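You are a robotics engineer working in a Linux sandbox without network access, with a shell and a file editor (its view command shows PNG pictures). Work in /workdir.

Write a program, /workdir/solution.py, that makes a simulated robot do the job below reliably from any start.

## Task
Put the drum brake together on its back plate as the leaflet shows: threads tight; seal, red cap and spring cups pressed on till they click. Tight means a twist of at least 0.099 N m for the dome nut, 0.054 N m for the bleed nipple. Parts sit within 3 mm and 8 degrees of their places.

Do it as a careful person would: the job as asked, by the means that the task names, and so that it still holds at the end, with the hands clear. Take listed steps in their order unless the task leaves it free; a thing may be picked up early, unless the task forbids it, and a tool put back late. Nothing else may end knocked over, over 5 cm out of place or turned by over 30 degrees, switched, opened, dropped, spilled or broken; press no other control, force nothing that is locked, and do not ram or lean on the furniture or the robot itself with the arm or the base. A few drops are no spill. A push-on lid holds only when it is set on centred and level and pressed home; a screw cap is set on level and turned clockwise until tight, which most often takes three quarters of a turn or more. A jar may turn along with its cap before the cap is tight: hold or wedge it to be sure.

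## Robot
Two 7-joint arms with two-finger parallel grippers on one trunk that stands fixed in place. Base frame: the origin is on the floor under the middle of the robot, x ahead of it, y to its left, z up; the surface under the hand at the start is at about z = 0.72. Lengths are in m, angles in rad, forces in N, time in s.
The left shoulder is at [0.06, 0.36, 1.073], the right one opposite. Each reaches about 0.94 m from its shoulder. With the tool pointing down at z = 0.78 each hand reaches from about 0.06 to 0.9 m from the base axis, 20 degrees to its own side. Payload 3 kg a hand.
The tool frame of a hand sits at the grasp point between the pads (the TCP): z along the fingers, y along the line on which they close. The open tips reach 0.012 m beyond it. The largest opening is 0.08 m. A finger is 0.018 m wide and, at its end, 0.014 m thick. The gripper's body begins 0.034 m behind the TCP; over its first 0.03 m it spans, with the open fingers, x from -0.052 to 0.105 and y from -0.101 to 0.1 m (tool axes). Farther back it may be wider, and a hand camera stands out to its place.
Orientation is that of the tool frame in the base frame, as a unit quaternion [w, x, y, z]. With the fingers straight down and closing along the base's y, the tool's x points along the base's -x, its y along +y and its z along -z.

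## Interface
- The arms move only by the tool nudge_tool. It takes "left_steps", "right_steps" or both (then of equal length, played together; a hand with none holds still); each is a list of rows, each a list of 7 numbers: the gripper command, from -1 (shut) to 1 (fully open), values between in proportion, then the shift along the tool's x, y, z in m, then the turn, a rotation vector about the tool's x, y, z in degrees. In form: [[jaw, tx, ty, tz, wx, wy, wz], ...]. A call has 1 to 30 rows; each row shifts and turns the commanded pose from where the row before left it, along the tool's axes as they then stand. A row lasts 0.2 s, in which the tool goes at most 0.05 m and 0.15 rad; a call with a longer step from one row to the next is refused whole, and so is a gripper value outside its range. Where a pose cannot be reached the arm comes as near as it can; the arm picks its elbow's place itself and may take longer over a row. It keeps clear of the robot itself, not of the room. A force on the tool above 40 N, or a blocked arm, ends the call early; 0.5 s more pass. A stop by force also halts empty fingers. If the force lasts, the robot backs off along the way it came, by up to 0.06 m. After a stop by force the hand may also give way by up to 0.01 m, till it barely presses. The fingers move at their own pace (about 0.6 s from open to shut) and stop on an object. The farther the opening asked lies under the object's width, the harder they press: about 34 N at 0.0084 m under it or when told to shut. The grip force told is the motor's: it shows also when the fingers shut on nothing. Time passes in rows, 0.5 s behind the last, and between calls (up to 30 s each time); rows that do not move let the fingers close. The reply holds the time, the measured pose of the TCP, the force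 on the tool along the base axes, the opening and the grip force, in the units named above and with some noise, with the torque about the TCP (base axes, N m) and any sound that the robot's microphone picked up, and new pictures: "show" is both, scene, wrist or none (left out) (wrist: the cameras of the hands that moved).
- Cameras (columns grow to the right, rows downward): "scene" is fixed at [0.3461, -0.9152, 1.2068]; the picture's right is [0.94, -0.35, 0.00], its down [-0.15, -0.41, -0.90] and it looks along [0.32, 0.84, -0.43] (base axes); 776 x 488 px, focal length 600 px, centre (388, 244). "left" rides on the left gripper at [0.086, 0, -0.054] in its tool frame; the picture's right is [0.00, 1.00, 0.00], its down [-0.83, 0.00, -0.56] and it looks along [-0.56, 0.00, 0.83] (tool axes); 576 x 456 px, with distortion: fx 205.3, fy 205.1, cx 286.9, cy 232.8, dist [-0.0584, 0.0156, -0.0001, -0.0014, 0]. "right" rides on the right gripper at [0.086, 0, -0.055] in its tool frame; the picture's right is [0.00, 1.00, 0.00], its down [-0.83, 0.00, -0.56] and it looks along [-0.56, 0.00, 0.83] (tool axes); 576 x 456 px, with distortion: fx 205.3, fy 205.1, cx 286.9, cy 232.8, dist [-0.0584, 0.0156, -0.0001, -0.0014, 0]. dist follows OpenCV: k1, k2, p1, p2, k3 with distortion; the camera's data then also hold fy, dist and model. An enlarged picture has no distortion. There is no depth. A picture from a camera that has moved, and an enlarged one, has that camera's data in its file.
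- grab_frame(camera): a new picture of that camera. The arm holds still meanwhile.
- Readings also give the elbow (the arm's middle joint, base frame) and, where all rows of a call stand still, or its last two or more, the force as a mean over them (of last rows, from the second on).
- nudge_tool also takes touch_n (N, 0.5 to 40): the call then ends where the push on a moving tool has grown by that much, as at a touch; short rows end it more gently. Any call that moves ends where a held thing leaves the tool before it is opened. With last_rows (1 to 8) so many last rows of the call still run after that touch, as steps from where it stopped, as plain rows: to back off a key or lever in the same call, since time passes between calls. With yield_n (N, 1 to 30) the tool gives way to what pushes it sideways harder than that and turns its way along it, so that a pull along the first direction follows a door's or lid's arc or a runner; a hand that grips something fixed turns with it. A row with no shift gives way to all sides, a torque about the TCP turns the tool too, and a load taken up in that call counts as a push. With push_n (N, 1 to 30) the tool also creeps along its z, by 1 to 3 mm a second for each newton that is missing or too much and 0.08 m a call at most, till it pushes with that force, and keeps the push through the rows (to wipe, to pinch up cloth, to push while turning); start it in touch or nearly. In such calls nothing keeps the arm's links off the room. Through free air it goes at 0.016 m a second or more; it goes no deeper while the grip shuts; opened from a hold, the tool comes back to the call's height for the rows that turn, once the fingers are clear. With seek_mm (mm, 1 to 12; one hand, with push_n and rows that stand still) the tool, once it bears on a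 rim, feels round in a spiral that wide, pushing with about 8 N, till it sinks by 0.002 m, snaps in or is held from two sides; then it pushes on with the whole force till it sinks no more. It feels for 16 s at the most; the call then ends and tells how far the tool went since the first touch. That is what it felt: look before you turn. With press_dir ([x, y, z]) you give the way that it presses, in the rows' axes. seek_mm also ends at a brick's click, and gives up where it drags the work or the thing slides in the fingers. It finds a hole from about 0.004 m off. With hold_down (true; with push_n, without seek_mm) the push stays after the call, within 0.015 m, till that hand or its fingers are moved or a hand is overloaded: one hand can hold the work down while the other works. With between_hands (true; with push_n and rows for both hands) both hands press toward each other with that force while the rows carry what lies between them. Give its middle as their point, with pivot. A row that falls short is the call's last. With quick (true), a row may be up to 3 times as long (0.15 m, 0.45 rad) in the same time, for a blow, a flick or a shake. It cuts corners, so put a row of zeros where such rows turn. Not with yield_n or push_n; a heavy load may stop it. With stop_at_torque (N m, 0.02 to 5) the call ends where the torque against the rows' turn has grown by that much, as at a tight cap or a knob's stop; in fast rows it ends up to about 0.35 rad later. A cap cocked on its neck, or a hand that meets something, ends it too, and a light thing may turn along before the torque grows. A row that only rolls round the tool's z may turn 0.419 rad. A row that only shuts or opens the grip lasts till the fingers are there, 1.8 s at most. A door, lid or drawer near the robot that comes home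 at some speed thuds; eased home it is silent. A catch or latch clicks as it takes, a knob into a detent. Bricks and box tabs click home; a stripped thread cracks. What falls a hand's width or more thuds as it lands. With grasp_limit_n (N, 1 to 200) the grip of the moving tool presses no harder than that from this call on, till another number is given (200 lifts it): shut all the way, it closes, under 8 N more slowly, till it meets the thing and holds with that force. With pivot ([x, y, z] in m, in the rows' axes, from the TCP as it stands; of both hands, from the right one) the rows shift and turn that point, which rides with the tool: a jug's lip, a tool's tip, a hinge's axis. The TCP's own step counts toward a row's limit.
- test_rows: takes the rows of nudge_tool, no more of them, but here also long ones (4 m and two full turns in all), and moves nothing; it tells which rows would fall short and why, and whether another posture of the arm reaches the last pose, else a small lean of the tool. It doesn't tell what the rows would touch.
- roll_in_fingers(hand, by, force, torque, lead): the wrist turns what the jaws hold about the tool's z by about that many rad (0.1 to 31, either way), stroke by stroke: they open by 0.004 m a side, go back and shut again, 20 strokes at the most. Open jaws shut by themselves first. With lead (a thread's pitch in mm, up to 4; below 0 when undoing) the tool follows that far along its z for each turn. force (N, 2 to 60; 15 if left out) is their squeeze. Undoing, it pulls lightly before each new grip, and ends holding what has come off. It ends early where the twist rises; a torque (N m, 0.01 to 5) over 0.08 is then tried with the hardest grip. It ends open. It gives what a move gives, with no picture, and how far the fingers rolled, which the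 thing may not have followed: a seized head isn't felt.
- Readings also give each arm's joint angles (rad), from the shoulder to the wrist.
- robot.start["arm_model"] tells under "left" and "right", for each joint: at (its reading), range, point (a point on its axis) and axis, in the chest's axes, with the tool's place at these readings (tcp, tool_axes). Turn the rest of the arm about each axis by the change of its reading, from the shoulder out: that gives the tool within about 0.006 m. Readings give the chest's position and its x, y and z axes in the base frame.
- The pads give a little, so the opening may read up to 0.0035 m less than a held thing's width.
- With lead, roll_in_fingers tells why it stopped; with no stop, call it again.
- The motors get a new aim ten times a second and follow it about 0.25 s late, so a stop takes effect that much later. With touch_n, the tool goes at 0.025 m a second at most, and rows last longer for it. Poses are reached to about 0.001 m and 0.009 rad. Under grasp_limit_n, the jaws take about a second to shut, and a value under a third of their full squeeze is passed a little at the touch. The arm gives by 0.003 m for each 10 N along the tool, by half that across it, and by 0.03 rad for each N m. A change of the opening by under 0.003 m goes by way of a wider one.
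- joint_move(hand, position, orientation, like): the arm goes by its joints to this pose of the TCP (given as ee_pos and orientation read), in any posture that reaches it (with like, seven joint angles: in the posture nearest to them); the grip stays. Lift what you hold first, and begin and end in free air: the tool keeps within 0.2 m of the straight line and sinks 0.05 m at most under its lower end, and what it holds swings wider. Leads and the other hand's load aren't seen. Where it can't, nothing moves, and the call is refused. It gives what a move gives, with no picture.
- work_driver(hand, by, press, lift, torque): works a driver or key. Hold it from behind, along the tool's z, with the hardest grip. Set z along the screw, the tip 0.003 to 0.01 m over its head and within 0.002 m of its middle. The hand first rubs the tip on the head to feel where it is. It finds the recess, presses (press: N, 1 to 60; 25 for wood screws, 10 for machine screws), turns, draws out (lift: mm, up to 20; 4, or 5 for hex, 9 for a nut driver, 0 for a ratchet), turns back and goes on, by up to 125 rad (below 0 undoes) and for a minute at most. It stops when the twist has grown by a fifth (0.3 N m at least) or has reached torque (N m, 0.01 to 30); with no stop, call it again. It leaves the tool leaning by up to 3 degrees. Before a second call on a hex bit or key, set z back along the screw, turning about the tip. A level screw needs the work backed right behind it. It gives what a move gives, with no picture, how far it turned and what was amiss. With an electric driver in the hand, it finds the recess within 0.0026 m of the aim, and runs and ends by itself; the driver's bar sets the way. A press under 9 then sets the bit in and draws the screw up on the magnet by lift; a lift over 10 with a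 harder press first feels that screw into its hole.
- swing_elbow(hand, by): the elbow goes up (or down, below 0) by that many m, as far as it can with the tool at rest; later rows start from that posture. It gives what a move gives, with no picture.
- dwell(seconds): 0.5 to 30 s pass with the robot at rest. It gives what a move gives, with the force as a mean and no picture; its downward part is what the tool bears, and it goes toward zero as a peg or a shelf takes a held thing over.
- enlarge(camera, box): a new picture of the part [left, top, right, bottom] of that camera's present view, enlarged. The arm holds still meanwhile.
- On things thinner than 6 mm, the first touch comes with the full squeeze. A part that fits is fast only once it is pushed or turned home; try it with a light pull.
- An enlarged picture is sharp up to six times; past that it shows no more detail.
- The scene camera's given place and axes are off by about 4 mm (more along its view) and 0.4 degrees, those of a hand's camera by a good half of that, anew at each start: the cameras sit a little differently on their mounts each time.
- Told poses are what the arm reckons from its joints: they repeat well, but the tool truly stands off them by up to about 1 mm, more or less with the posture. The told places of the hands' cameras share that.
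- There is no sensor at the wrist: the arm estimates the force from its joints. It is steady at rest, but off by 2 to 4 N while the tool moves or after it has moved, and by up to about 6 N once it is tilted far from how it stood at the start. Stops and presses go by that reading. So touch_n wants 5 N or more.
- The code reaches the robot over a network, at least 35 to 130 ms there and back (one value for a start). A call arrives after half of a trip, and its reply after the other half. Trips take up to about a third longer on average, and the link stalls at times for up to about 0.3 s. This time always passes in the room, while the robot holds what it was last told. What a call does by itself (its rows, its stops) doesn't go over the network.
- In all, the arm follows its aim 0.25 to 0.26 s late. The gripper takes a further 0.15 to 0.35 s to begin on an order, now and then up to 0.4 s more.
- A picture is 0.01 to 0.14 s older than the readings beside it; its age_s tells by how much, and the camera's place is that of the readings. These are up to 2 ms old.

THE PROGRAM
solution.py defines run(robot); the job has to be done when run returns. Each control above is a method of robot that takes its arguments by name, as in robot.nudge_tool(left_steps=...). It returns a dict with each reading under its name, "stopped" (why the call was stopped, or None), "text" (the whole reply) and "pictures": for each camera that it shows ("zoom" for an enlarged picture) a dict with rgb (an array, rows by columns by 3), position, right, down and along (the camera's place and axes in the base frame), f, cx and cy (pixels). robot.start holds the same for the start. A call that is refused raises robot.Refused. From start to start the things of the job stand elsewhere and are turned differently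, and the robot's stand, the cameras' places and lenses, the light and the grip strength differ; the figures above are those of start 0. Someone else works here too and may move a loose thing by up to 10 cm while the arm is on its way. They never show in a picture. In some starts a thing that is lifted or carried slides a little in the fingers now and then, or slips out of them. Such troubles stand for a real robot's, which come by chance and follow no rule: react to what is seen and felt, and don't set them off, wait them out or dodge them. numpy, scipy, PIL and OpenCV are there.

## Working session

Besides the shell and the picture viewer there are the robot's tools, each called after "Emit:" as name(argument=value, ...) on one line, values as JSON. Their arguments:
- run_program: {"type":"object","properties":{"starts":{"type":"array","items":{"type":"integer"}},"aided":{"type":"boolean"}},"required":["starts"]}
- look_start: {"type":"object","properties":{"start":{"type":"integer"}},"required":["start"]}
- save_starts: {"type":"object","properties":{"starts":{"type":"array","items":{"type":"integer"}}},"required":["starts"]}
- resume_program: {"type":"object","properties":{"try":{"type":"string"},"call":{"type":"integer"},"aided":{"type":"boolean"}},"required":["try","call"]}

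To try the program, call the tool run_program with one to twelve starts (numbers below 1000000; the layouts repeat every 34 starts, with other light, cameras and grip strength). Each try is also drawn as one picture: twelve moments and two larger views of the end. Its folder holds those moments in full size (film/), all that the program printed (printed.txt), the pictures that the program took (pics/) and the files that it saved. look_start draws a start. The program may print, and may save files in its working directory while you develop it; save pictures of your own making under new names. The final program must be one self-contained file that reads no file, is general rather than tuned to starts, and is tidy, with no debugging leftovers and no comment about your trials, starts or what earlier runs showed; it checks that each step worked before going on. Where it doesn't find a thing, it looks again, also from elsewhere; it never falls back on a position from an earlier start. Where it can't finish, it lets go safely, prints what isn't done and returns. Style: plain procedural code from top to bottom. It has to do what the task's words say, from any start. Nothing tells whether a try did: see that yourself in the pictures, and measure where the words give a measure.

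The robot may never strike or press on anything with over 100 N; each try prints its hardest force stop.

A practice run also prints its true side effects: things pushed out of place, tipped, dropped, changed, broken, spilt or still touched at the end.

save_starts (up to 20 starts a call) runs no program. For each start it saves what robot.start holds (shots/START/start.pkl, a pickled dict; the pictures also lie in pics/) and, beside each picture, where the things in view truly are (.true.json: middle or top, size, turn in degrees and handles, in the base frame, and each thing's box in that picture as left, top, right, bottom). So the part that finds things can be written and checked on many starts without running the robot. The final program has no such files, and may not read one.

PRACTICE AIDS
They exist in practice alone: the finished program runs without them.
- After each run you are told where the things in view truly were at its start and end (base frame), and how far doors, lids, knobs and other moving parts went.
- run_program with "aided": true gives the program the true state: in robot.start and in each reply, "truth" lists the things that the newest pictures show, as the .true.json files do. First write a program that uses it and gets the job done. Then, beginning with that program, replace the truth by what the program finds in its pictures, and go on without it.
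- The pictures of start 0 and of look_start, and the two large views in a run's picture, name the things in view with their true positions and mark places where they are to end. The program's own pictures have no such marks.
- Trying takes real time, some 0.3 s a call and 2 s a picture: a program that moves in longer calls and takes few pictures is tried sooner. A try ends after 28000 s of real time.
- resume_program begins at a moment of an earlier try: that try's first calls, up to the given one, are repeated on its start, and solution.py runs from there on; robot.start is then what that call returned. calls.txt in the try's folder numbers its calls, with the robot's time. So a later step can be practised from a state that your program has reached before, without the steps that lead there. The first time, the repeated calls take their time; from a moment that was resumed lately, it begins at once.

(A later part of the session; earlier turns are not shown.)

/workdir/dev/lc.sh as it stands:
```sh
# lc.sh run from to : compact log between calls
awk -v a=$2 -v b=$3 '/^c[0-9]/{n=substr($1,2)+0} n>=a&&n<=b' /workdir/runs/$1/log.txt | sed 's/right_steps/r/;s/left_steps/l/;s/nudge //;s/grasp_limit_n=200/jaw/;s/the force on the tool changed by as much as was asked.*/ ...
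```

View /workdir/dev/m.png

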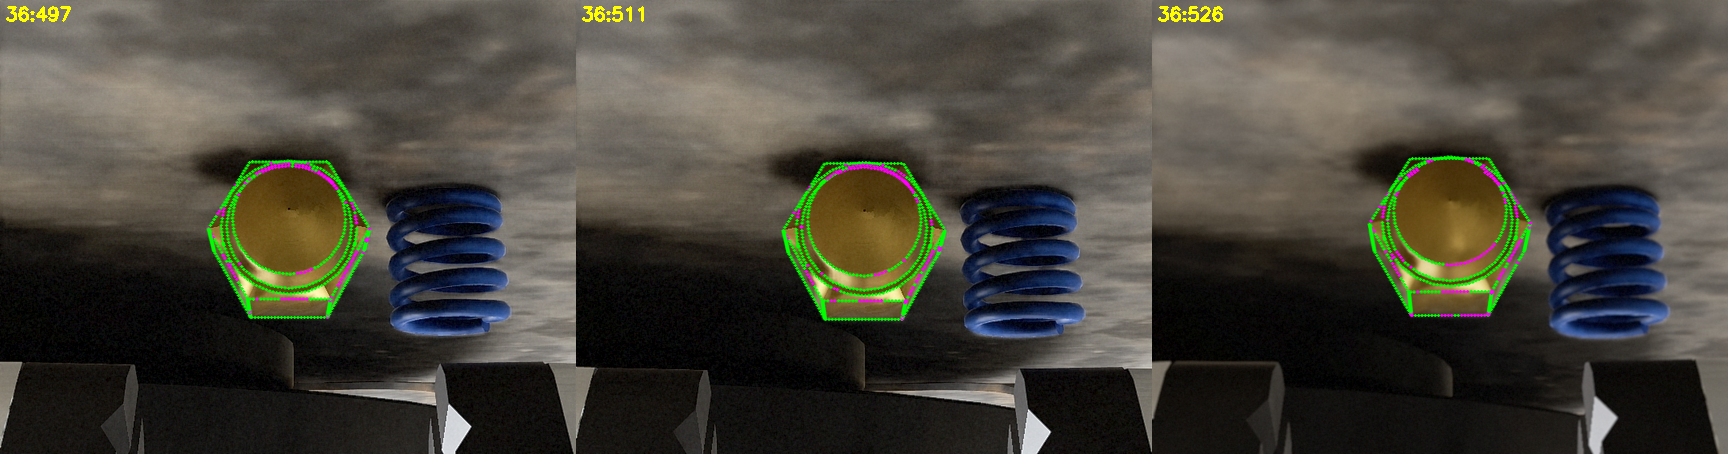

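```bash
cd /workdir/dev; sh lc.sh 022_start43 151 190 | grep -v '^c.* [lr]=[12] \['; sh lc.sh 022_start43 190 335 150| grep -v '^c' ; sh lc.sh 022_start43 326 331;  sh lc.sh 022_start43 331 440 150 | grep -v '^c'
```

```text
c151 t562 r=1 jaw [378.9 -499.7 998.8] F [-0.1 1.1 0.5] w17.3 M-0.020 
c152 t567 l=21 [381.3 499.5 1002.4] F [0.2 -1.5 -1.2] w72.5 
c153 t572 r=24 [418.3 34.5 753.8] F [0.2 0.6 2.1] w17.3 
 fit hub seal v[154] sight met 0.72 step [0.17 0.45 -0.21 -0.13 -0.1 -0.27] at [438.29 38.7 725.79]
c155 t574 r=3 [419.2 36.2 751.9] F [0.6 0.6 1.7] w17.3 
c157 t576 r=4 touch_n=8 [419.4 36.7 740.] F [0.1 1. 2.6] w17.3 
c158 t578 r=1 jaw [419.4 36.6 740.1] F [0.4 1.1 2.6] w4.6 M0.120 
 gripped hub seal right width 4.8 att 98.0 [-0. 0. 0.] 5.0 place [0.36 -19.2 14.26]
c159 t580 r=6 [419.3 36.4 762.3] F [2.3 0.7 -0.7] w4.6 
 fit hub seal v[160] sight_held met 0.63 step [-0.79 0.17 0.51 -0.54 -0.09 0.91] at [437.57 38.68 748.53]
 fit hub seal v[160] sight_held met 0.69 step [-0.7 0.65 0.15 -0.2 -0.15 0.44] at [437.66 39.16 748.16]
c161 t583 r=14 [497.4 38.7 824.4] F [2.1 2.1 1.4] w0.0 stopped in row 9 (right hand): the held thing left the tool; the commanded pose is now the measured one
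## Setback: the hub seal has slipped out. [c161]
c162 t584 r=1 jaw [495.7 38.6 824.7] F [1.5 -0.3 2.4] w6.0 M0.150 
c163 t586 r=7 [495.4 38.4 865.7] F [0.9 1.4 -0.5] w6.0 
c164 t588 r=1 jaw [495.4 38.4 865.6] F [1.1 1.2 -0.1] w79.8 M0.070 
c165 t592 r=18 [516.2 39. 896.8] F [0. 0.6 0.8] w79.8 
c167 t597 r=16 [515.9 39.4 898.] F [0.6 0.2 0.5] w79.8 
 exam hub seal v[166, 168] sure -0.35 at [512.1 50. 810.8] up [-0.02 -0.17 0.98]
c169 t602 r=21 [377.9 -500.1 998.8] F [1.1 -0.3 0.9] w79.8 
c170 t607 l=18 [442. 40.4 964.9] F [-0.5 0.8 1.] w72.5 
c172 t613 l=1 jaw [441.9 40.4 964.9] F [-1. -0.9 -1.3] w80.0 M0.020 
c173 t617 l=17 [402.8 30.1 827.8] F [0.2 -1.2 1.2] w80.0 
c175 t621 l=16 [401.8 29.9 828.4] F [0.3 0.6 -0.4] w80.0 
 exam hub seal v[174, 176] sure 0.80 at [405.4 28. 725.7] up [-0. -0. 1.]
#> found hub seal [405.4 28. 726.] up [0. 0. 1.] [c176]
## == hub seal [405. 28. 726.] [c176]
c177 t626 r=1 jaw [378. -499.9 998.7] F [0.1 -0.3 1.7] w16.8 M-0.030 
c178 t631 l=19 [379.8 498.9 1000.5] F [0.9 -1.3 0.3] w80.0 
c179 t636 r=24 [388.1 26.5 756.] F [0.2 0.9 2.6] w16.8 
 fit hub seal v[180] sight met 0.74 step [-0.35 -0.6 -0.27 -0.12 0.02 -0.7] at [405.01 27.38 725.73]
c181 t638 r=3 [386.2 25.4 753.5] F [0.7 1.2 3.3] w16.8 
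c183 t641 r=5 touch_n=8 [385.6 25.3 739.2] F [0.4 -1.1 4.] w16.8 
c184 t642 r=1 jaw [385.7 25.4 739.5] F [0. -1. 3.5] w4.6 M0.160 
 gripped hub seal right width 4.8 att 96.0 [-0. 0. 0.] 1.0 place [-0.1 -19.2 13.77]
c185 t644 r=6 [386.1 25.5 761.9] F [-0.1 -0.9 -1.] w4.4 
 fit hub seal v[186] sight_held met 0.68 step [-0.68 -0.01 0. -0.36 -0.13 0.44] at [404.52 27.44 748.13]
 fit hub seal v[186] sight_held met 0.69 step [-0.65 0.11 -0.09 -0.28 -0.14 0.33] at [404.55 27.56 748.04]
c187 t648 r=15 [600.2 40.4 781.8] F [0.4 0. 0.5] w0.0 
## Setback: the hub seal has slipped out. [c189]
c190 t650 r=1 jaw [600.1 40.4 781.8] F [0.3 -0.2 0.2] w6.0 M0.000 
 exam hub seal v[194, 196] sure -0.38 at [401.8 13. 748.3] up [0.28 0.1 0.96]
 exam hub seal v[202, 204] sure -0.27 at [537.9 96.6 739.5] up [-0.34 0.85 0.39]
 exam hub seal v[207, 209] sure -0.07 at [532.5 -67.6 739.5] up [0.39 0.91 0.1]
 exam hub seal v[212, 214] sure -0.22 at [393.5 -98.4 738.1] up [0.06 0.99 0.11]
 exam hub seal v[217, 219] sure -0.21 at [374.3 4.5 736.2] up [-0.16 0.99 -0.02]
 exam hub seal v[222, 224] sure -0.26 at [358.1 27.6 745.2] up [0.32 0.95 -0.04]
 exam hub seal v[229, 231] sure -0.24 at [362.1 54.1 741.4] up [0.11 0.99 0.13]
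 exam hub seal v[234, 236] sure -0.18 at [387.9 -80.6 737.8] up [-0.18 0.98 -0.04]
 exam hub seal v[239, 241] sure -0.24 at [395.6 -112. 739.7] up [0.2 0.98 0.08]
 exam hub seal v[244, 246] sure -0.25 at [357.1 95.7 737.9] up [-0.09 0.96 -0.25]
 exam hub seal v[249, 251] sure -0.24 at [355.5 107.1 736.5] up [-0.18 0.95 -0.24]
 exam hub seal v[254, 256] sure -0.24 at [364.8 40.6 744.3] up [0.15 0.98 0.13]
 exam hub seal v[259, 261] sure -0.25 at [372.6 2.4 754.5] up [-0.08 1. -0.04]
 exam hub seal v[297, 299] sure -0.22 at [766.7 559.3 758.4] up [0.07 1. -0.02]
 exam hub seal v[303, 305] sure -0.22 at [364.5 60.9 741.] up [-0.19 0.98 -0.07]
 exam hub seal v[308, 310] sure 0.70 at [618.8 38.2 754.] up [0. 0. 1.]
#> found hub seal [618.8 38.2 754.] up [-0. -0. 1.] [c310]
## == hub seal [619. 38. 754.] [c310]
 fit back plate v[318, 319] sight_plate met 0.68 step [0.12 0.38 0.16 0.2 -0.02 0.09] at [619. 38.21 720.63]
 fit hub seal v[318] check_seat met 0.71 step [0.11 0.34 0.1 -0.12 -0.15 1.29] at [619.01 38.05 752.87]
## == wheel cylinder [663. -354. 742.] [c319]
 fit wheel cylinder v[323] sight met 0.68 step [-0.27 0.2 -0.44 -0.35 0.03 0.02] at [662.4 -353.51 741.56]
 gripped wheel cylinder right width 26 att 84.0 [0. 0. -0.] 39.0 place [-0.14 0. 7.94]
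 fit wheel cylinder v[329] sight_held met 0.65 step [0.01 0.09 0.3 -0.17 0.08 -0.09] at [662.34 -353.19 764.36]
 fit wheel cylinder v[329] sight_held met 0.66 step [0.02 0.27 0.21 -0.03 0.06 -0.09] at [662.36 -353.01 764.28]
## Setback: the wheel cylinder has slipped out. [c330]
c326 t950 r=7 touch_n=8 [662.3 -353.6 749.8] F [1.1 0.3 1.7] w37.7 
c327 t951 r=1 jaw [662.1 -353.6 749.5] F [1.2 0.3 1.5] w25.3 M0.190 
 gripped wheel cylinder right width 26 att 84.0 [0. 0. -0.] 39.0 place [-0.14 0. 7.94]
c328 t953 r=6 [662.3 -353.4 772.] F [0.9 0.5 -3.4] w25.3 
 fit wheel cylinder v[329] sight_held met 0.65 step [0.01 0.09 0.3 -0.17 0.08 -0.09] at [662.34 -353.19 764.36]
 fit wheel cylinder v[329] sight_held met 0.66 step [0.02 0.27 0.21 -0.03 0.06 -0.09] at [662.36 -353.01 764.28]
c330 t956 r=23 [650.3 -248.9 834.8] F [0.6 1.3 1.6] w0.0 stopped in row 10 (right hand): the held thing left the tool; the commanded pose is now the measured one
## Setback: the wheel cylinder has slipped out. [c330]
c331 t958 r=1 jaw [650.2 -251.9 834.5] F [0.5 1.7 0.5] w6.0 M0.120 
 exam wheel cylinder v[335, 337] sure -0.31 at [636.6 -248.8 822.8] up [0.04 -0.2 0.98]
 exam wheel cylinder v[342, 344] sure 0.14 at [643.3 -328.2 761.1] up [0.25 -0.13 0.96]
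 exam wheel cylinder v[347, 349] sure 0.18 at [608. -351.9 743.3] up [-0.09 -0.04 1.]
 exam wheel cylinder v[352, 354] sure 0.18 at [631.9 -351.9 734.8] up [0.35 -0.92 0.18]
 exam wheel cylinder v[357, 359] sure 0.17 at [713.6 -248.8 739.1] up [-0.29 0.87 0.39]
 exam wheel cylinder v[362, 364] sure 0.17 at [704.2 -276.5 787.4] up [0.13 0.08 0.99]
 exam wheel cylinder v[369, 371] sure 0.05 at [622.5 -324.1 784.6] up [-0.26 0.11 0.96]
 exam wheel cylinder v[374, 376] sure -0.00 at [546.6 -204.5 732.1] up [-0.01 -0.26 0.97]
 exam wheel cylinder v[379, 381] sure 0.21 at [601.2 -357.7 766.5] up [-0.44 -0.54 -0.72]
 exam wheel cylinder v[384, 386] sure 0.12 at [656. -337.3 749.4] up [-0.16 0.28 0.95]
 exam wheel cylinder v[389, 391] sure 0.18 at [635.6 -350.5 730.8] up [0.1 -0.96 -0.26]
 exam wheel cylinder v[394, 396] sure 0.19 at [718.1 -248.8 737.1] up [-0.17 0.98 0.11]
 exam wheel cylinder v[399, 401] sure 0.15 at [759. -290.1 740.2] up [-0.34 -0.37 0.87]
 exam wheel cylinder v[438, 440] sure 0.67 at [761. -471.5 734.] up [-0.11 0.99 0.11]
#> found wheel cylinder [761. -471.5 734.8] up [-0.11 0.99 0.11] [c440]
## == wheel cylinder [761. -472. 735.] [c440]
## restand? wheel cylinder [c440]
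```

```bash
cd /workdir/dev; ls; wc -l src/*; free -m; nproc
```

```text
D.pkl
F.pkl
__pycache__
aided.py
build.py
dl.py
dv.py
exp.py
hook.py
kin.py
lc.sh
lg.sh
m.png
m2.png
m3.png
md.py
mont.py
mounts.pkl
off.py
p2.sh
pl.py
res.py
s2.py
scenes0.png
scenes12.png
scenes16.png
scenes4.png
scenes8.png
sh.py
src
src_018
src_021
surv.py
t1.py
t10.py
t11.py
t12.py
t13.py
t14.py
t15.py
t16.py
t17.py
t18.py
t19.py
t2.py
t20.py
t21.py
t22.py
t23.py
t3.py
t30.py
t31.py
t32.py
t33.py
t34.py
t35.py
t36.py
t37.py
t38.py
t39.py
t4.py
t5.py
t6.py
t7.py
t8.py
t9.py
tr.py
  173 src/a_geo.py
  163 src/b_models.py
  147 src/c_see.py
  232 src/d_arm.py
  132 src/e_plan.py
  159 src/f_watch.py
  291 src/g_find.py
  199 src/h_handle.py
  138 src/i_fit.py
  118 src/k_run.py
 1752 total
               total        used        free      shared  buff/cache   available
Mem:            3984         334        3155          13         729        3650
Swap:              0           0           0
2
```

```bash
cd /workdir/dev; cat src/a_geo* src/b_models*
```

```text
from functools import partial
from itertools import product
from types import SimpleNamespace

import cv2
import numpy as np
from scipy.spatial import cKDTree
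from scipy.spatial.transform import Rotation

# ---------------------------------------------------------------- poses

UP = np.array([0.0, 0.0, 1.0])


def shift(x=0.0, y=0.0, z=0.0):
    pose = np.eye(4)
    pose[:3, 3] = x, y, z
    return pose


def turn(x=0.0, y=0.0, z=0.0):
    """The pose that turns by a rotation vector in degrees."""
    pose = np.eye(4)
    pose[:3, :3] = cv2.Rodrigues(np.radians([x, y, z]))[0]
    return pose


def inverse(pose):
    return np.linalg.inv(pose)


def carry(pose, points):
    return np.asarray(points) @ pose[:3, :3].T + pose[:3, 3]


def turn_of(pose):
    return np.degrees(Rotation.from_matrix(pose[:3, :3]).as_rotvec())


def nudged(pose, step):
    """The pose shifted by step[:3] and turned about its own origin by step[3:], in base axes."""
    moved = turn(*step[3:]) @ pose
    moved[:3, 3] = pose[:3, 3] + step[:3]
    return moved


def step_between(pose, goal):
    return np.r_[goal[:3, 3] - pose[:3, 3], turn_of(goal @ inverse(pose))]


def unit(vectors):
    return vectors / (np.linalg.norm(vectors, axis=-1, keepdims=True) + 1e-12)


def length(vector):
    return float(np.linalg.norm(vector))


def bearing(vector):
    return np.degrees(np.arctan2(vector[..., 1], vector[..., 0]))


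def angle_between(a, b):
    return np.degrees(np.arccos(np.clip(unit(a) @ unit(b), -1, 1)))


# ---------------------------------------------------------------- solids

GRAIN = 0.1


def arc(radius, start, end, count, centre=(0, 0)):
    angles = np.radians(np.linspace(start, end, count))
    return np.c_[np.cos(angles), np.sin(angles)] * radius + centre


def circle(radius, centre=(0, 0), sides=24):
    return arc(radius, 0, 360, sides + 1, centre)[:-1]


def section(loops):
    """A raster of the area inside the first loop and outside the others."""
    corner = np.min(loops[0], 0) - 0.5
    columns, rows = np.ceil((np.max(loops[0], 0) + 0.5 - corner) / GRAIN).astype(int)
    raster = np.zeros((rows, columns), np.uint8)
    cv2.fillPoly(raster, [np.round((loop - corner) / GRAIN).astype(np.int32) for loop in loops], 1)
    return cv2.erode(raster, np.ones((3, 3), np.uint8)) > 0, corner


def turned(profile, at=np.eye(4), sides=24):
    """A solid of revolution; the profile lists (radius, height) from the underside round to the top."""
    profile = np.array(profile, float)
    outline = circle(1, sides=sides)
    skin = np.array([np.c_[outline * radius, np.full(sides, height)] for radius, height in profile])
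    raster, corner = section([np.r_[[[-0.4, profile[0, 1]]], profile, [[-0.4, profile[-1, 1]]]]])
    return dict(round=True, skins=[skin], raster=raster, corner=corner, at=at)


def slab(outline, low, high, holes=(), at=np.eye(4)):
    """An outline with holes, drawn up from one height to another."""
    loops = [np.array(loop, float) for loop in (outline, *holes)]
    skins = []
    for index, loop in enumerate(loops):
        if (cv2.contourArea(loop.astype(np.float32), True) > 0) != (index == 0):
            loop = loop[::-1]
        skins.append(np.array([np.c_[loop, np.full(len(loop), height)] for height in (low, high)]))
    raster, corner = section(loops)
    return dict(round=False, skins=skins, raster=raster, corner=corner, at=at)


def block(x0, x1, y0, y1, z0, z1, holes=(), at=np.eye(4)):
    return slab([(x0, y0), (x1, y0), (x1, y1), (x0, y1)], z0, z1, holes, at)


def shape(solids, pitch):
    """A body made of solids, with points every `pitch` along the borders between its facets."""
    borders = []
    for solid in solids:
        corners = np.concatenate([skin.reshape(-1, 3) for skin in solid["skins"]])
        solid["bounds"] = corners.min(0), corners.max(0)
        for skin in solid["skins"]:
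            beside = np.roll(skin, -1, 1)
            facets = unit(np.cross(beside[1:] - skin[:-1], skin[1:] - beside[:-1]))
            lid = np.broadcast_to(UP, facets[:1].shape)
            rings = skin, beside, np.r_[-lid, facets], np.r_[facets, lid]
            ribs = skin[:-1], skin[1:], np.roll(facets, 1, 1), facets
            for lines in rings, ribs:
                start, end, one, other = (part.reshape(-1, 3) for part in lines)
                spans = np.linalg.norm(end - start, axis=1)
                if lines is rings:
                    reach = np.r_[0, np.cumsum(spans)]
                    marks = np.arange(pitch / 2, reach[-1], pitch)
                    line = np.searchsorted(reach, marks) - 1
                    share = (marks - reach[line]) / spans[line]
                else:
                    counts = np.round(spans / pitch).astype(int)
                    line = np.repeat(np.arange(len(spans)), counts)
                    share = (np.arange(len(line)) - (np.cumsum(counts) - counts)[line] + 0.5) / counts[line]
                axes = solid["at"][:3, :3].T
                points = carry(solid["at"], start[line] + (end - start)[line] * share[:, None])
                borders.append([points, unit(end - start)[line] @ axes, one[line] @ axes, other[line] @ axes])
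    points, along, one, other = (np.concatenate(column) for column in zip(*borders))
    body = dict(solids=solids)
    lifted = points + 0.25 * unit(one + other)
    bare = ~inside(body, lifted)
    body.update(points=points[bare], lifted=lifted[bare], along=along[bare], one=one[bare], other=other[bare])
    body["sharp"] = np.sum(one * other, 1)[bare] < 0.87
    body["radius"] = np.linalg.norm(points, axis=1).max()
    skin = np.concatenate([body["points"], *(faces(solid) for solid in solids if not solid["round"])])
    body["cloud"] = skin[np.unique(np.round(skin / max(1.5, 2 * pitch)), axis=0, return_index=True)[1]]
    return body


def faces(solid):
    """Points on the two flat faces of a slab."""
    flat = np.argwhere(solid["raster"][::20, ::20])[:, ::-1] * 20 * GRAIN + solid["corner"]
    return np.concatenate([carry(solid["at"], np.c_[flat, np.full(len(flat), z)]) for _, _, z in solid["bounds"]])


def inside(body, points):
    within = np.zeros(len(points), bool)
    for solid in body["solids"]:
        local = (points - solid["at"][:3, 3]) @ solid["at"][:3, :3]
        low, high = solid["bounds"]
        near = np.flatnonzero((local[:, 2] > low[2] + GRAIN) & (local[:, 2] < high[2] - GRAIN)
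                              & (local[:, 0] > low[0]) & (local[:, 0] < high[0])
                              & (local[:, 1] > low[1]) & (local[:, 1] < high[1]))
        x, y, z = local[near].T
        flat = np.c_[np.hypot(x, y), z] if solid["round"] else np.c_[x, y]
        column, row = np.round((flat - solid["corner"]) / GRAIN).astype(int).T
        within[near] |= solid["raster"][row, np.minimum(column, solid["raster"].shape[1] - 1)]
    return within

# ---------------------------------------------------------------- the parts

TABLE = 720.0
DOWN = turn(y=180)
TIP = 12.0
STUDS = [(-21, -63), (21, -63)]
PINS = [(-66, 0), (66, 0)]
BOARD_TOP, PLATE_FLOOR, PLATE_RADIUS = 9.0, 21.0, 98.0

PLATE = shape([
    turned([(20, 0), (20, 17.2)], sides=8),
    turned([(97.9, 17.2), (97.9, 26.8), (94, 26.8), (94, 17.2)], sides=36),
    slab(circle(96, sides=36), 17.2, PLATE_FLOOR, [circle(3.5, (x, 64)) for x in (-12, 12)]),
    turned([(30, 21), (30, 30.1), (29.1, 31), (22.9, 31), (22, 30.1), (22, 25.6), (12, 25.6), (12, 21)], sides=32),
    *[turned([(2.4, 21), (2.4, 57.3), (1.7, 58)], shift(*pin), 16) for pin in PINS],
    *[turned([(7.9, 21), (7.9, 33.6), (4.8, 33.6), (4.8, 40), (4, 41), (4, 47), (3.2, 47.8)], shift(*stud))
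      for stud in STUDS]], 1.0)

SPRING_BOARD = shape([
    block(-124, 124, -89, 89, 0, BOARD_TOP), block(57, 101, 49, 71, 9, 19), block(-11, 1, 53.5, 65.5, 9, 19),
    block(59, 107, -2, 6, 9, 19),
    *[turned([(3.3, 9), (3.3, 14)], shift(x, y), 12) for x in (-93, -31) for y in (0, -59)],
    *[turned([(4.5, 9), (4.5, 15)], shift(x, -59), 12) for x in (31, 93)]], 2.0)

SHOE_BOARD = shape([block(-139, 139, -94.5, 94.5, 0, BOARD_TOP),
                    *[block(99, 117, y - 9, y + 9, 9, 23, [circle(3.4, (108, y))]) for y in (-52, 52)]], 2.0)

SEAL = shape([turned([(20.9, -6), (21.7, -5.2), (21.7, 5.2), (20.9, 6), (18.7, 6), (17.9, 5.2), (17.9, 0.6),
                      (12.9, 0.5), (12.9, -5.3), (13.2, -6)], sides=32)], 0.8)

BARREL_END = [(12.9, 21.7), (11.9, 21.7), (11.9, 26), (7.9, 31), (5, 31), (5, 34)]
CYLINDER = shape([
    turned([(r, -z) for r, z in BARREL_END[::-1]] + BARREL_END, shift(z=3) @ turn(y=90)),
    turned([(8, 3), (8, 21.2), (7.2, 22), (4.1, 22), (3.3, 21.2), (3.3, 8)]),
    block(-19.6, 19.6, -10.8, 10.8, -13.7, -2),
    *[turned([(2, -22), (2.8, -21.2), (2.8, -13.7)], shift(x), 16) for x in (-12, 12)]], 0.7)

NIPPLE = shape([turned([(2.4, -11.5), (3, -10.9), (3, -5.8)]), slab(circle(6.95, sides=6), -5.8, 1.6),
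                turned([(5.8, 1), (5.8, 2.5), (3.5, 2.5), (3.5, 10.5), (2.5, 11.5)])], 0.35)

CAP = shape([turned([(6.05, -7), (6.4, -6.65), (6.4, 5), (4.1, 7)])], 0.35)

NUT = shape([slab(circle(8.15, sides=6), -8.5, 0.8),
             turned([(6.8, 0.4), (6.8, 1.9), (6.27, 1.9), (5.55, 4.8), (3.2, 7), (0.2, 8.5)])], 0.35)

SPRING = shape([turned([*arc(0.92, -90, 0, 5, (5.64, -6)), *arc(0.92, 0, 180, 9, (5.64, 6)),
                        *arc(0.92, 180, 270, 5, (5.64, -6))])], 0.35)

CUP = shape([turned([(8.65, -4), (9, -3.65), (9, 3.65), (8.65, 4), (7.9, 4), (7.55, 3.65), (7.55, -1.8),
                     (3.3, -1.8), (2.7, -2.4), (2.7, -4)])], 0.4)

LINK = shape([slab([*arc(9.85, -90, 0, 6, (22.85, -1.05)), *arc(9.85, 0, 90, 6, (22.85, 1.05)),
                    *arc(5.2, 90, 180, 6, (-27.45, 5.7)), *arc(5.2, 180, 270, 6, (-27.45, -5.7))],
                   -1.9, 1.9, [circle(5.68, (x, 0)) for x in (-21, 21)])], 0.6)

SHOE_HUB = shift(-46, 3)
SHOE = shape([
    slab([(41.5, -67.5), (23.9, -76.3), (12.3, -73.9), (7.5, -63.1), (12.3, -54.2), (35, -38.8), (49.8, -16.1),
          (50.7, 13), (36.1, 38.2), (36.2, 70.4), *arc(80, 54.8, -48.1, 14)],
         -2, 2, [circle(5.75, STUDS[1]), circle(3.43, PINS[1]), circle(3.43, (52.1, 34.1))], SHOE_HUB),
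    slab([*arc(79.43, -48.1, 54.8, 20), *arc(81.05, 54.8, -48.1, 20)], -14.75, 14.75, at=SHOE_HUB),
    slab([*arc(81.05, -46, 52.7, 20), *arc(84.97, 52.7, -46, 20)], -14.6, 14.6, at=SHOE_HUB)], 1.0)

STRUT = shape([turned([(5, -43.7), (5, 43.7)], turn(y=90)), turned([(9.8, -2.05), (9.8, 2.05)], turn(y=90)),
               *[block(41.3, 60, -5.8, 5.8, -4.8, -1.7, at=turn(z=end)) for end in (0, 180)],
               *[turned([(2.2, -13), (2.9, -12.3), (2.9, -4.8)], shift(x), 16) for x in (-52.1, 52.1)]], 0.7)


def finger_solids(at):
    """One finger, with the face of its pad at y = 0."""
    side = [(8.8, -5.5), *arc(4.4, 0, 90, 5, (4.4, 7.5)), *arc(4.4, 90, 180, 5, (-4.4, 7.5)), (-8.8, -5.5)]
    shank = [(7.62, 0), (15.47, 0), (25.43, -17), (17.7, -17)]
    return [slab(side, -9.37, 0, at=at @ turn(x=90)), slab(side, -14.26, -9.37, at=at @ turn(x=90)),
            *[slab(shank, low, high, at=at @ shift(8.8 * s, 0, -5.7) @ turn(y=-4.5 * s) @ turn(z=90) @ turn(x=90))
              for s, low, high in ((1, -12, 0), (-1, 0, 12))]]


FINGER = shape(finger_solids(np.eye(4)), 0.8)
OPEN_FINGERS = shape([solid for side in (0, 180) for solid in finger_solids(turn(z=side) @ shift(y=39.85))], 0.4)

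# The hand behind the fingertips, with some room around it: x, y and z ranges in the tool frame.
HAND_BOXES = np.array([(-26, 26, -106, 106, -62, -30), (-36, 36, -108, 108, -110, -62),
                       (-56, -30, -30, 30, -105, -56), (78, 98, -18, 18, -70, -43), (70, 112, -18, 18, -95, -56),
                       (-65, 85, -65, 65, -260, -95)], float).reshape(-1, 3, 2)
BOX_CORNERS = np.array([corner for box in HAND_BOXES for corner in product(*box)])
TIP_CORNERS = np.array([(x, y, z) for x, z in ((4.4, 12), (7.5, 10.6), (8.8, 7.5)) for y in (0, 14.3)])


def pinch(x=0.0, y=0.0, z=0.0, yaw=0.0):
    """A place to grip from above; the jaws close along y once it is turned by the yaw."""
    return shift(x, y, z) @ turn(z=yaw) @ DOWN


def grasps(place, width, bites, asides=(0,), cost=0.0, shut=0.0):
    """Poses of the tool in a part's frame, at every lean about the line on which the jaws close.

    bites: how far the tips reach past the place. asides: how far it may lie off the middle of the pads.
    shut: the opening to ask for.
    """
    return [SimpleNamespace(pose=place @ turn(y=lean) @ shift(aside, 0, bite - TIP), width=width, shut=shut,
                            cost=cost + rank + abs(aside) / 4)
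            for lean in range(-180, 180, 10) for rank, bite in enumerate(bites) for aside in asides]


def small_grasps(heights, widths, bites, end_to_end):
    """Grasps across a small round or six-sided part, and by its two ends for when it lies."""
    across = [grasps(pinch(z=height, yaw=30 * corners), width, bites, (0, -2.5, 2.5), rank + 2 * corners)
              for rank, height in enumerate(heights) for corners, width in enumerate(widths)]
    return sum(across, grasps(turn(x=90), end_to_end, [2], cost=4))


def spins(count):
    return [turn(z=angle) for angle in np.arange(count) * 360 / count]


def kind(name, body, tint, twins, grasps=(), seats=(), entry=0, onto=None, socket=None, click=False, torque=None,
         pitch=None, rests=(np.eye(4),), dark=False):
    """What is known about a kind of thing.

    tint, dark: its colour. twins: turns that leave it the same. seats: its places in the plate's frame.
    entry: how far above the seat it meets its mate. onto, socket: the part that it goes into, if not the plate,
    and where. click, torque, pitch: how it is made fast. rests: the ways in which it lies, the handiest first.
    """
    return SimpleNamespace(**locals(), stencils={})


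GREY, WOOD, TRAY_BLUE = (-0.018, -0.033), (0.06, 0.08), (-0.1, -0.13)
ROUND = spins(24)
ENDS_AND_SIDE = [turn(x=roll) for roll in (0, 90, 180)]

BACK_PLATE = kind("back plate", PLATE, GREY, spins(1), sum((grasps(spin @ pinch(z=26), 60, [3]) for spin in ROUND), []))
BOARDS = [kind("shoe board", SHOE_BOARD, WOOD, spins(1)), kind("spring board", SPRING_BOARD, WOOD, spins(1))]

STEPS = [
    kind("hub seal", SEAL, (0.3, 0.045), ROUND,
         grasps(pinch(0, 19.2, 4.6), 4.8, [3]) + grasps(pinch(), 42, [2.5, 1], (0, -2.5, 2.5), 14, shut=40.5)
         + grasps(shift(y=16) @ turn(x=90), 12, [2], cost=14, shut=9),
         [shift(z=32.3)], 4.8, click=True, rests=ENDS_AND_SIDE),
    kind("wheel cylinder", CYLINDER, GREY, spins(2),
         grasps(pinch(z=3), 26, [7, 4]) + grasps(pinch(z=3, yaw=90), 68, [6, 3], cost=3),
         [shift(0, 64, 35.5)], 8.3, rests=[turn(x=roll) for roll in (0, 83)], dark=True),
    kind("bleed nipple", NIPPLE, (0.01, 0.005), spins(6), small_grasps([-1.5, 0.5], [12, 13.9], [2.8, 1.5], 23),
         [shift(0, 64, 64.1)], 4.9, CYLINDER, (0, 0, 22), torque=0.054, pitch=0.7, rests=ENDS_AND_SIDE[:2], dark=True),
    kind("dust cap", CAP, (0.48, 0), ROUND, small_grasps([0, 2.5], [12.8], [5, 3.5, 2], 14),
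         [shift(0, 64, 73.5)], 9, CYLINDER, (0, 0, 22), click=True, rests=ENDS_AND_SIDE),
    kind("brake shoe", SHOE, GREY, spins(1),
         sum((grasps(SHOE_HUB @ turn(z=angle) @ turn(x=side) @ pinch(82.2, 0, 9, yaw), 5.6, [5.5], cost=abs(angle + 10) / 25)
              for angle in (-14, -24, 14) for side in (0, 180) for yaw in (90, 270)), []),
         [shift(z=36.4) @ turn(y=side) @ inverse(SHOE_HUB) for side in (0, 180)], 24.2, rests=ENDS_AND_SIDE[::2]),
    kind("anchor link", LINK, GREY, [np.eye(4), turn(x=180)],
         grasps(pinch(), 22, [4, 1.2, 0.5]) + grasps(pinch(yaw=180), 22, [4, 1.2, 0.5]), [shift(0, -63, 40.5)], 10),
    kind("dome nut", NUT, (0.08, 0.2), spins(6), small_grasps([-3.5, -1], [14, 16.3], [3.5, 2], 17),
         [shift(*stud, 50.8) for stud in STUDS], 6.1, torque=0.099, pitch=1.0, rests=ENDS_AND_SIDE[:2]),
    kind("adjuster strut", STRUT, (0.06, 0.19), spins(2), grasps(pinch(yaw=90), 4, [-5.5]), [shift(0, 34.1, 43.2)], 8.2,
         SHOE, carry(SHOE_HUB, (52.1, 34.1, 0)), rests=[turn(x=roll) for roll in (0, 50, 100, 140, 180)]),
    kind("steady spring", SPRING, (-0.09, -0.27), [spin @ turn(y=end) for spin in ROUND for end in (0, 180)],
         small_grasps([1, 3.5], [13], [4, 2.3], 14), [shift(*pin, 45.4) for pin in PINS], 19.6, rests=ENDS_AND_SIDE[:2]),
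    kind("spring cup", CUP, GREY, ROUND, small_grasps([0], [18], [3, 1.8], 8), [shift(*pin, 56) for pin in PINS], 6,
         click=True, rests=ENDS_AND_SIDE)]


# The order in which things are looked for: the large and plain ones first, as they explain away false leads.
SEARCH_ORDER = [BACK_PLATE, *BOARDS[::-1], *(STEPS[index] for index in (4, 5, 7, 1, 0, 8, 3, 9, 6, 2))]
```

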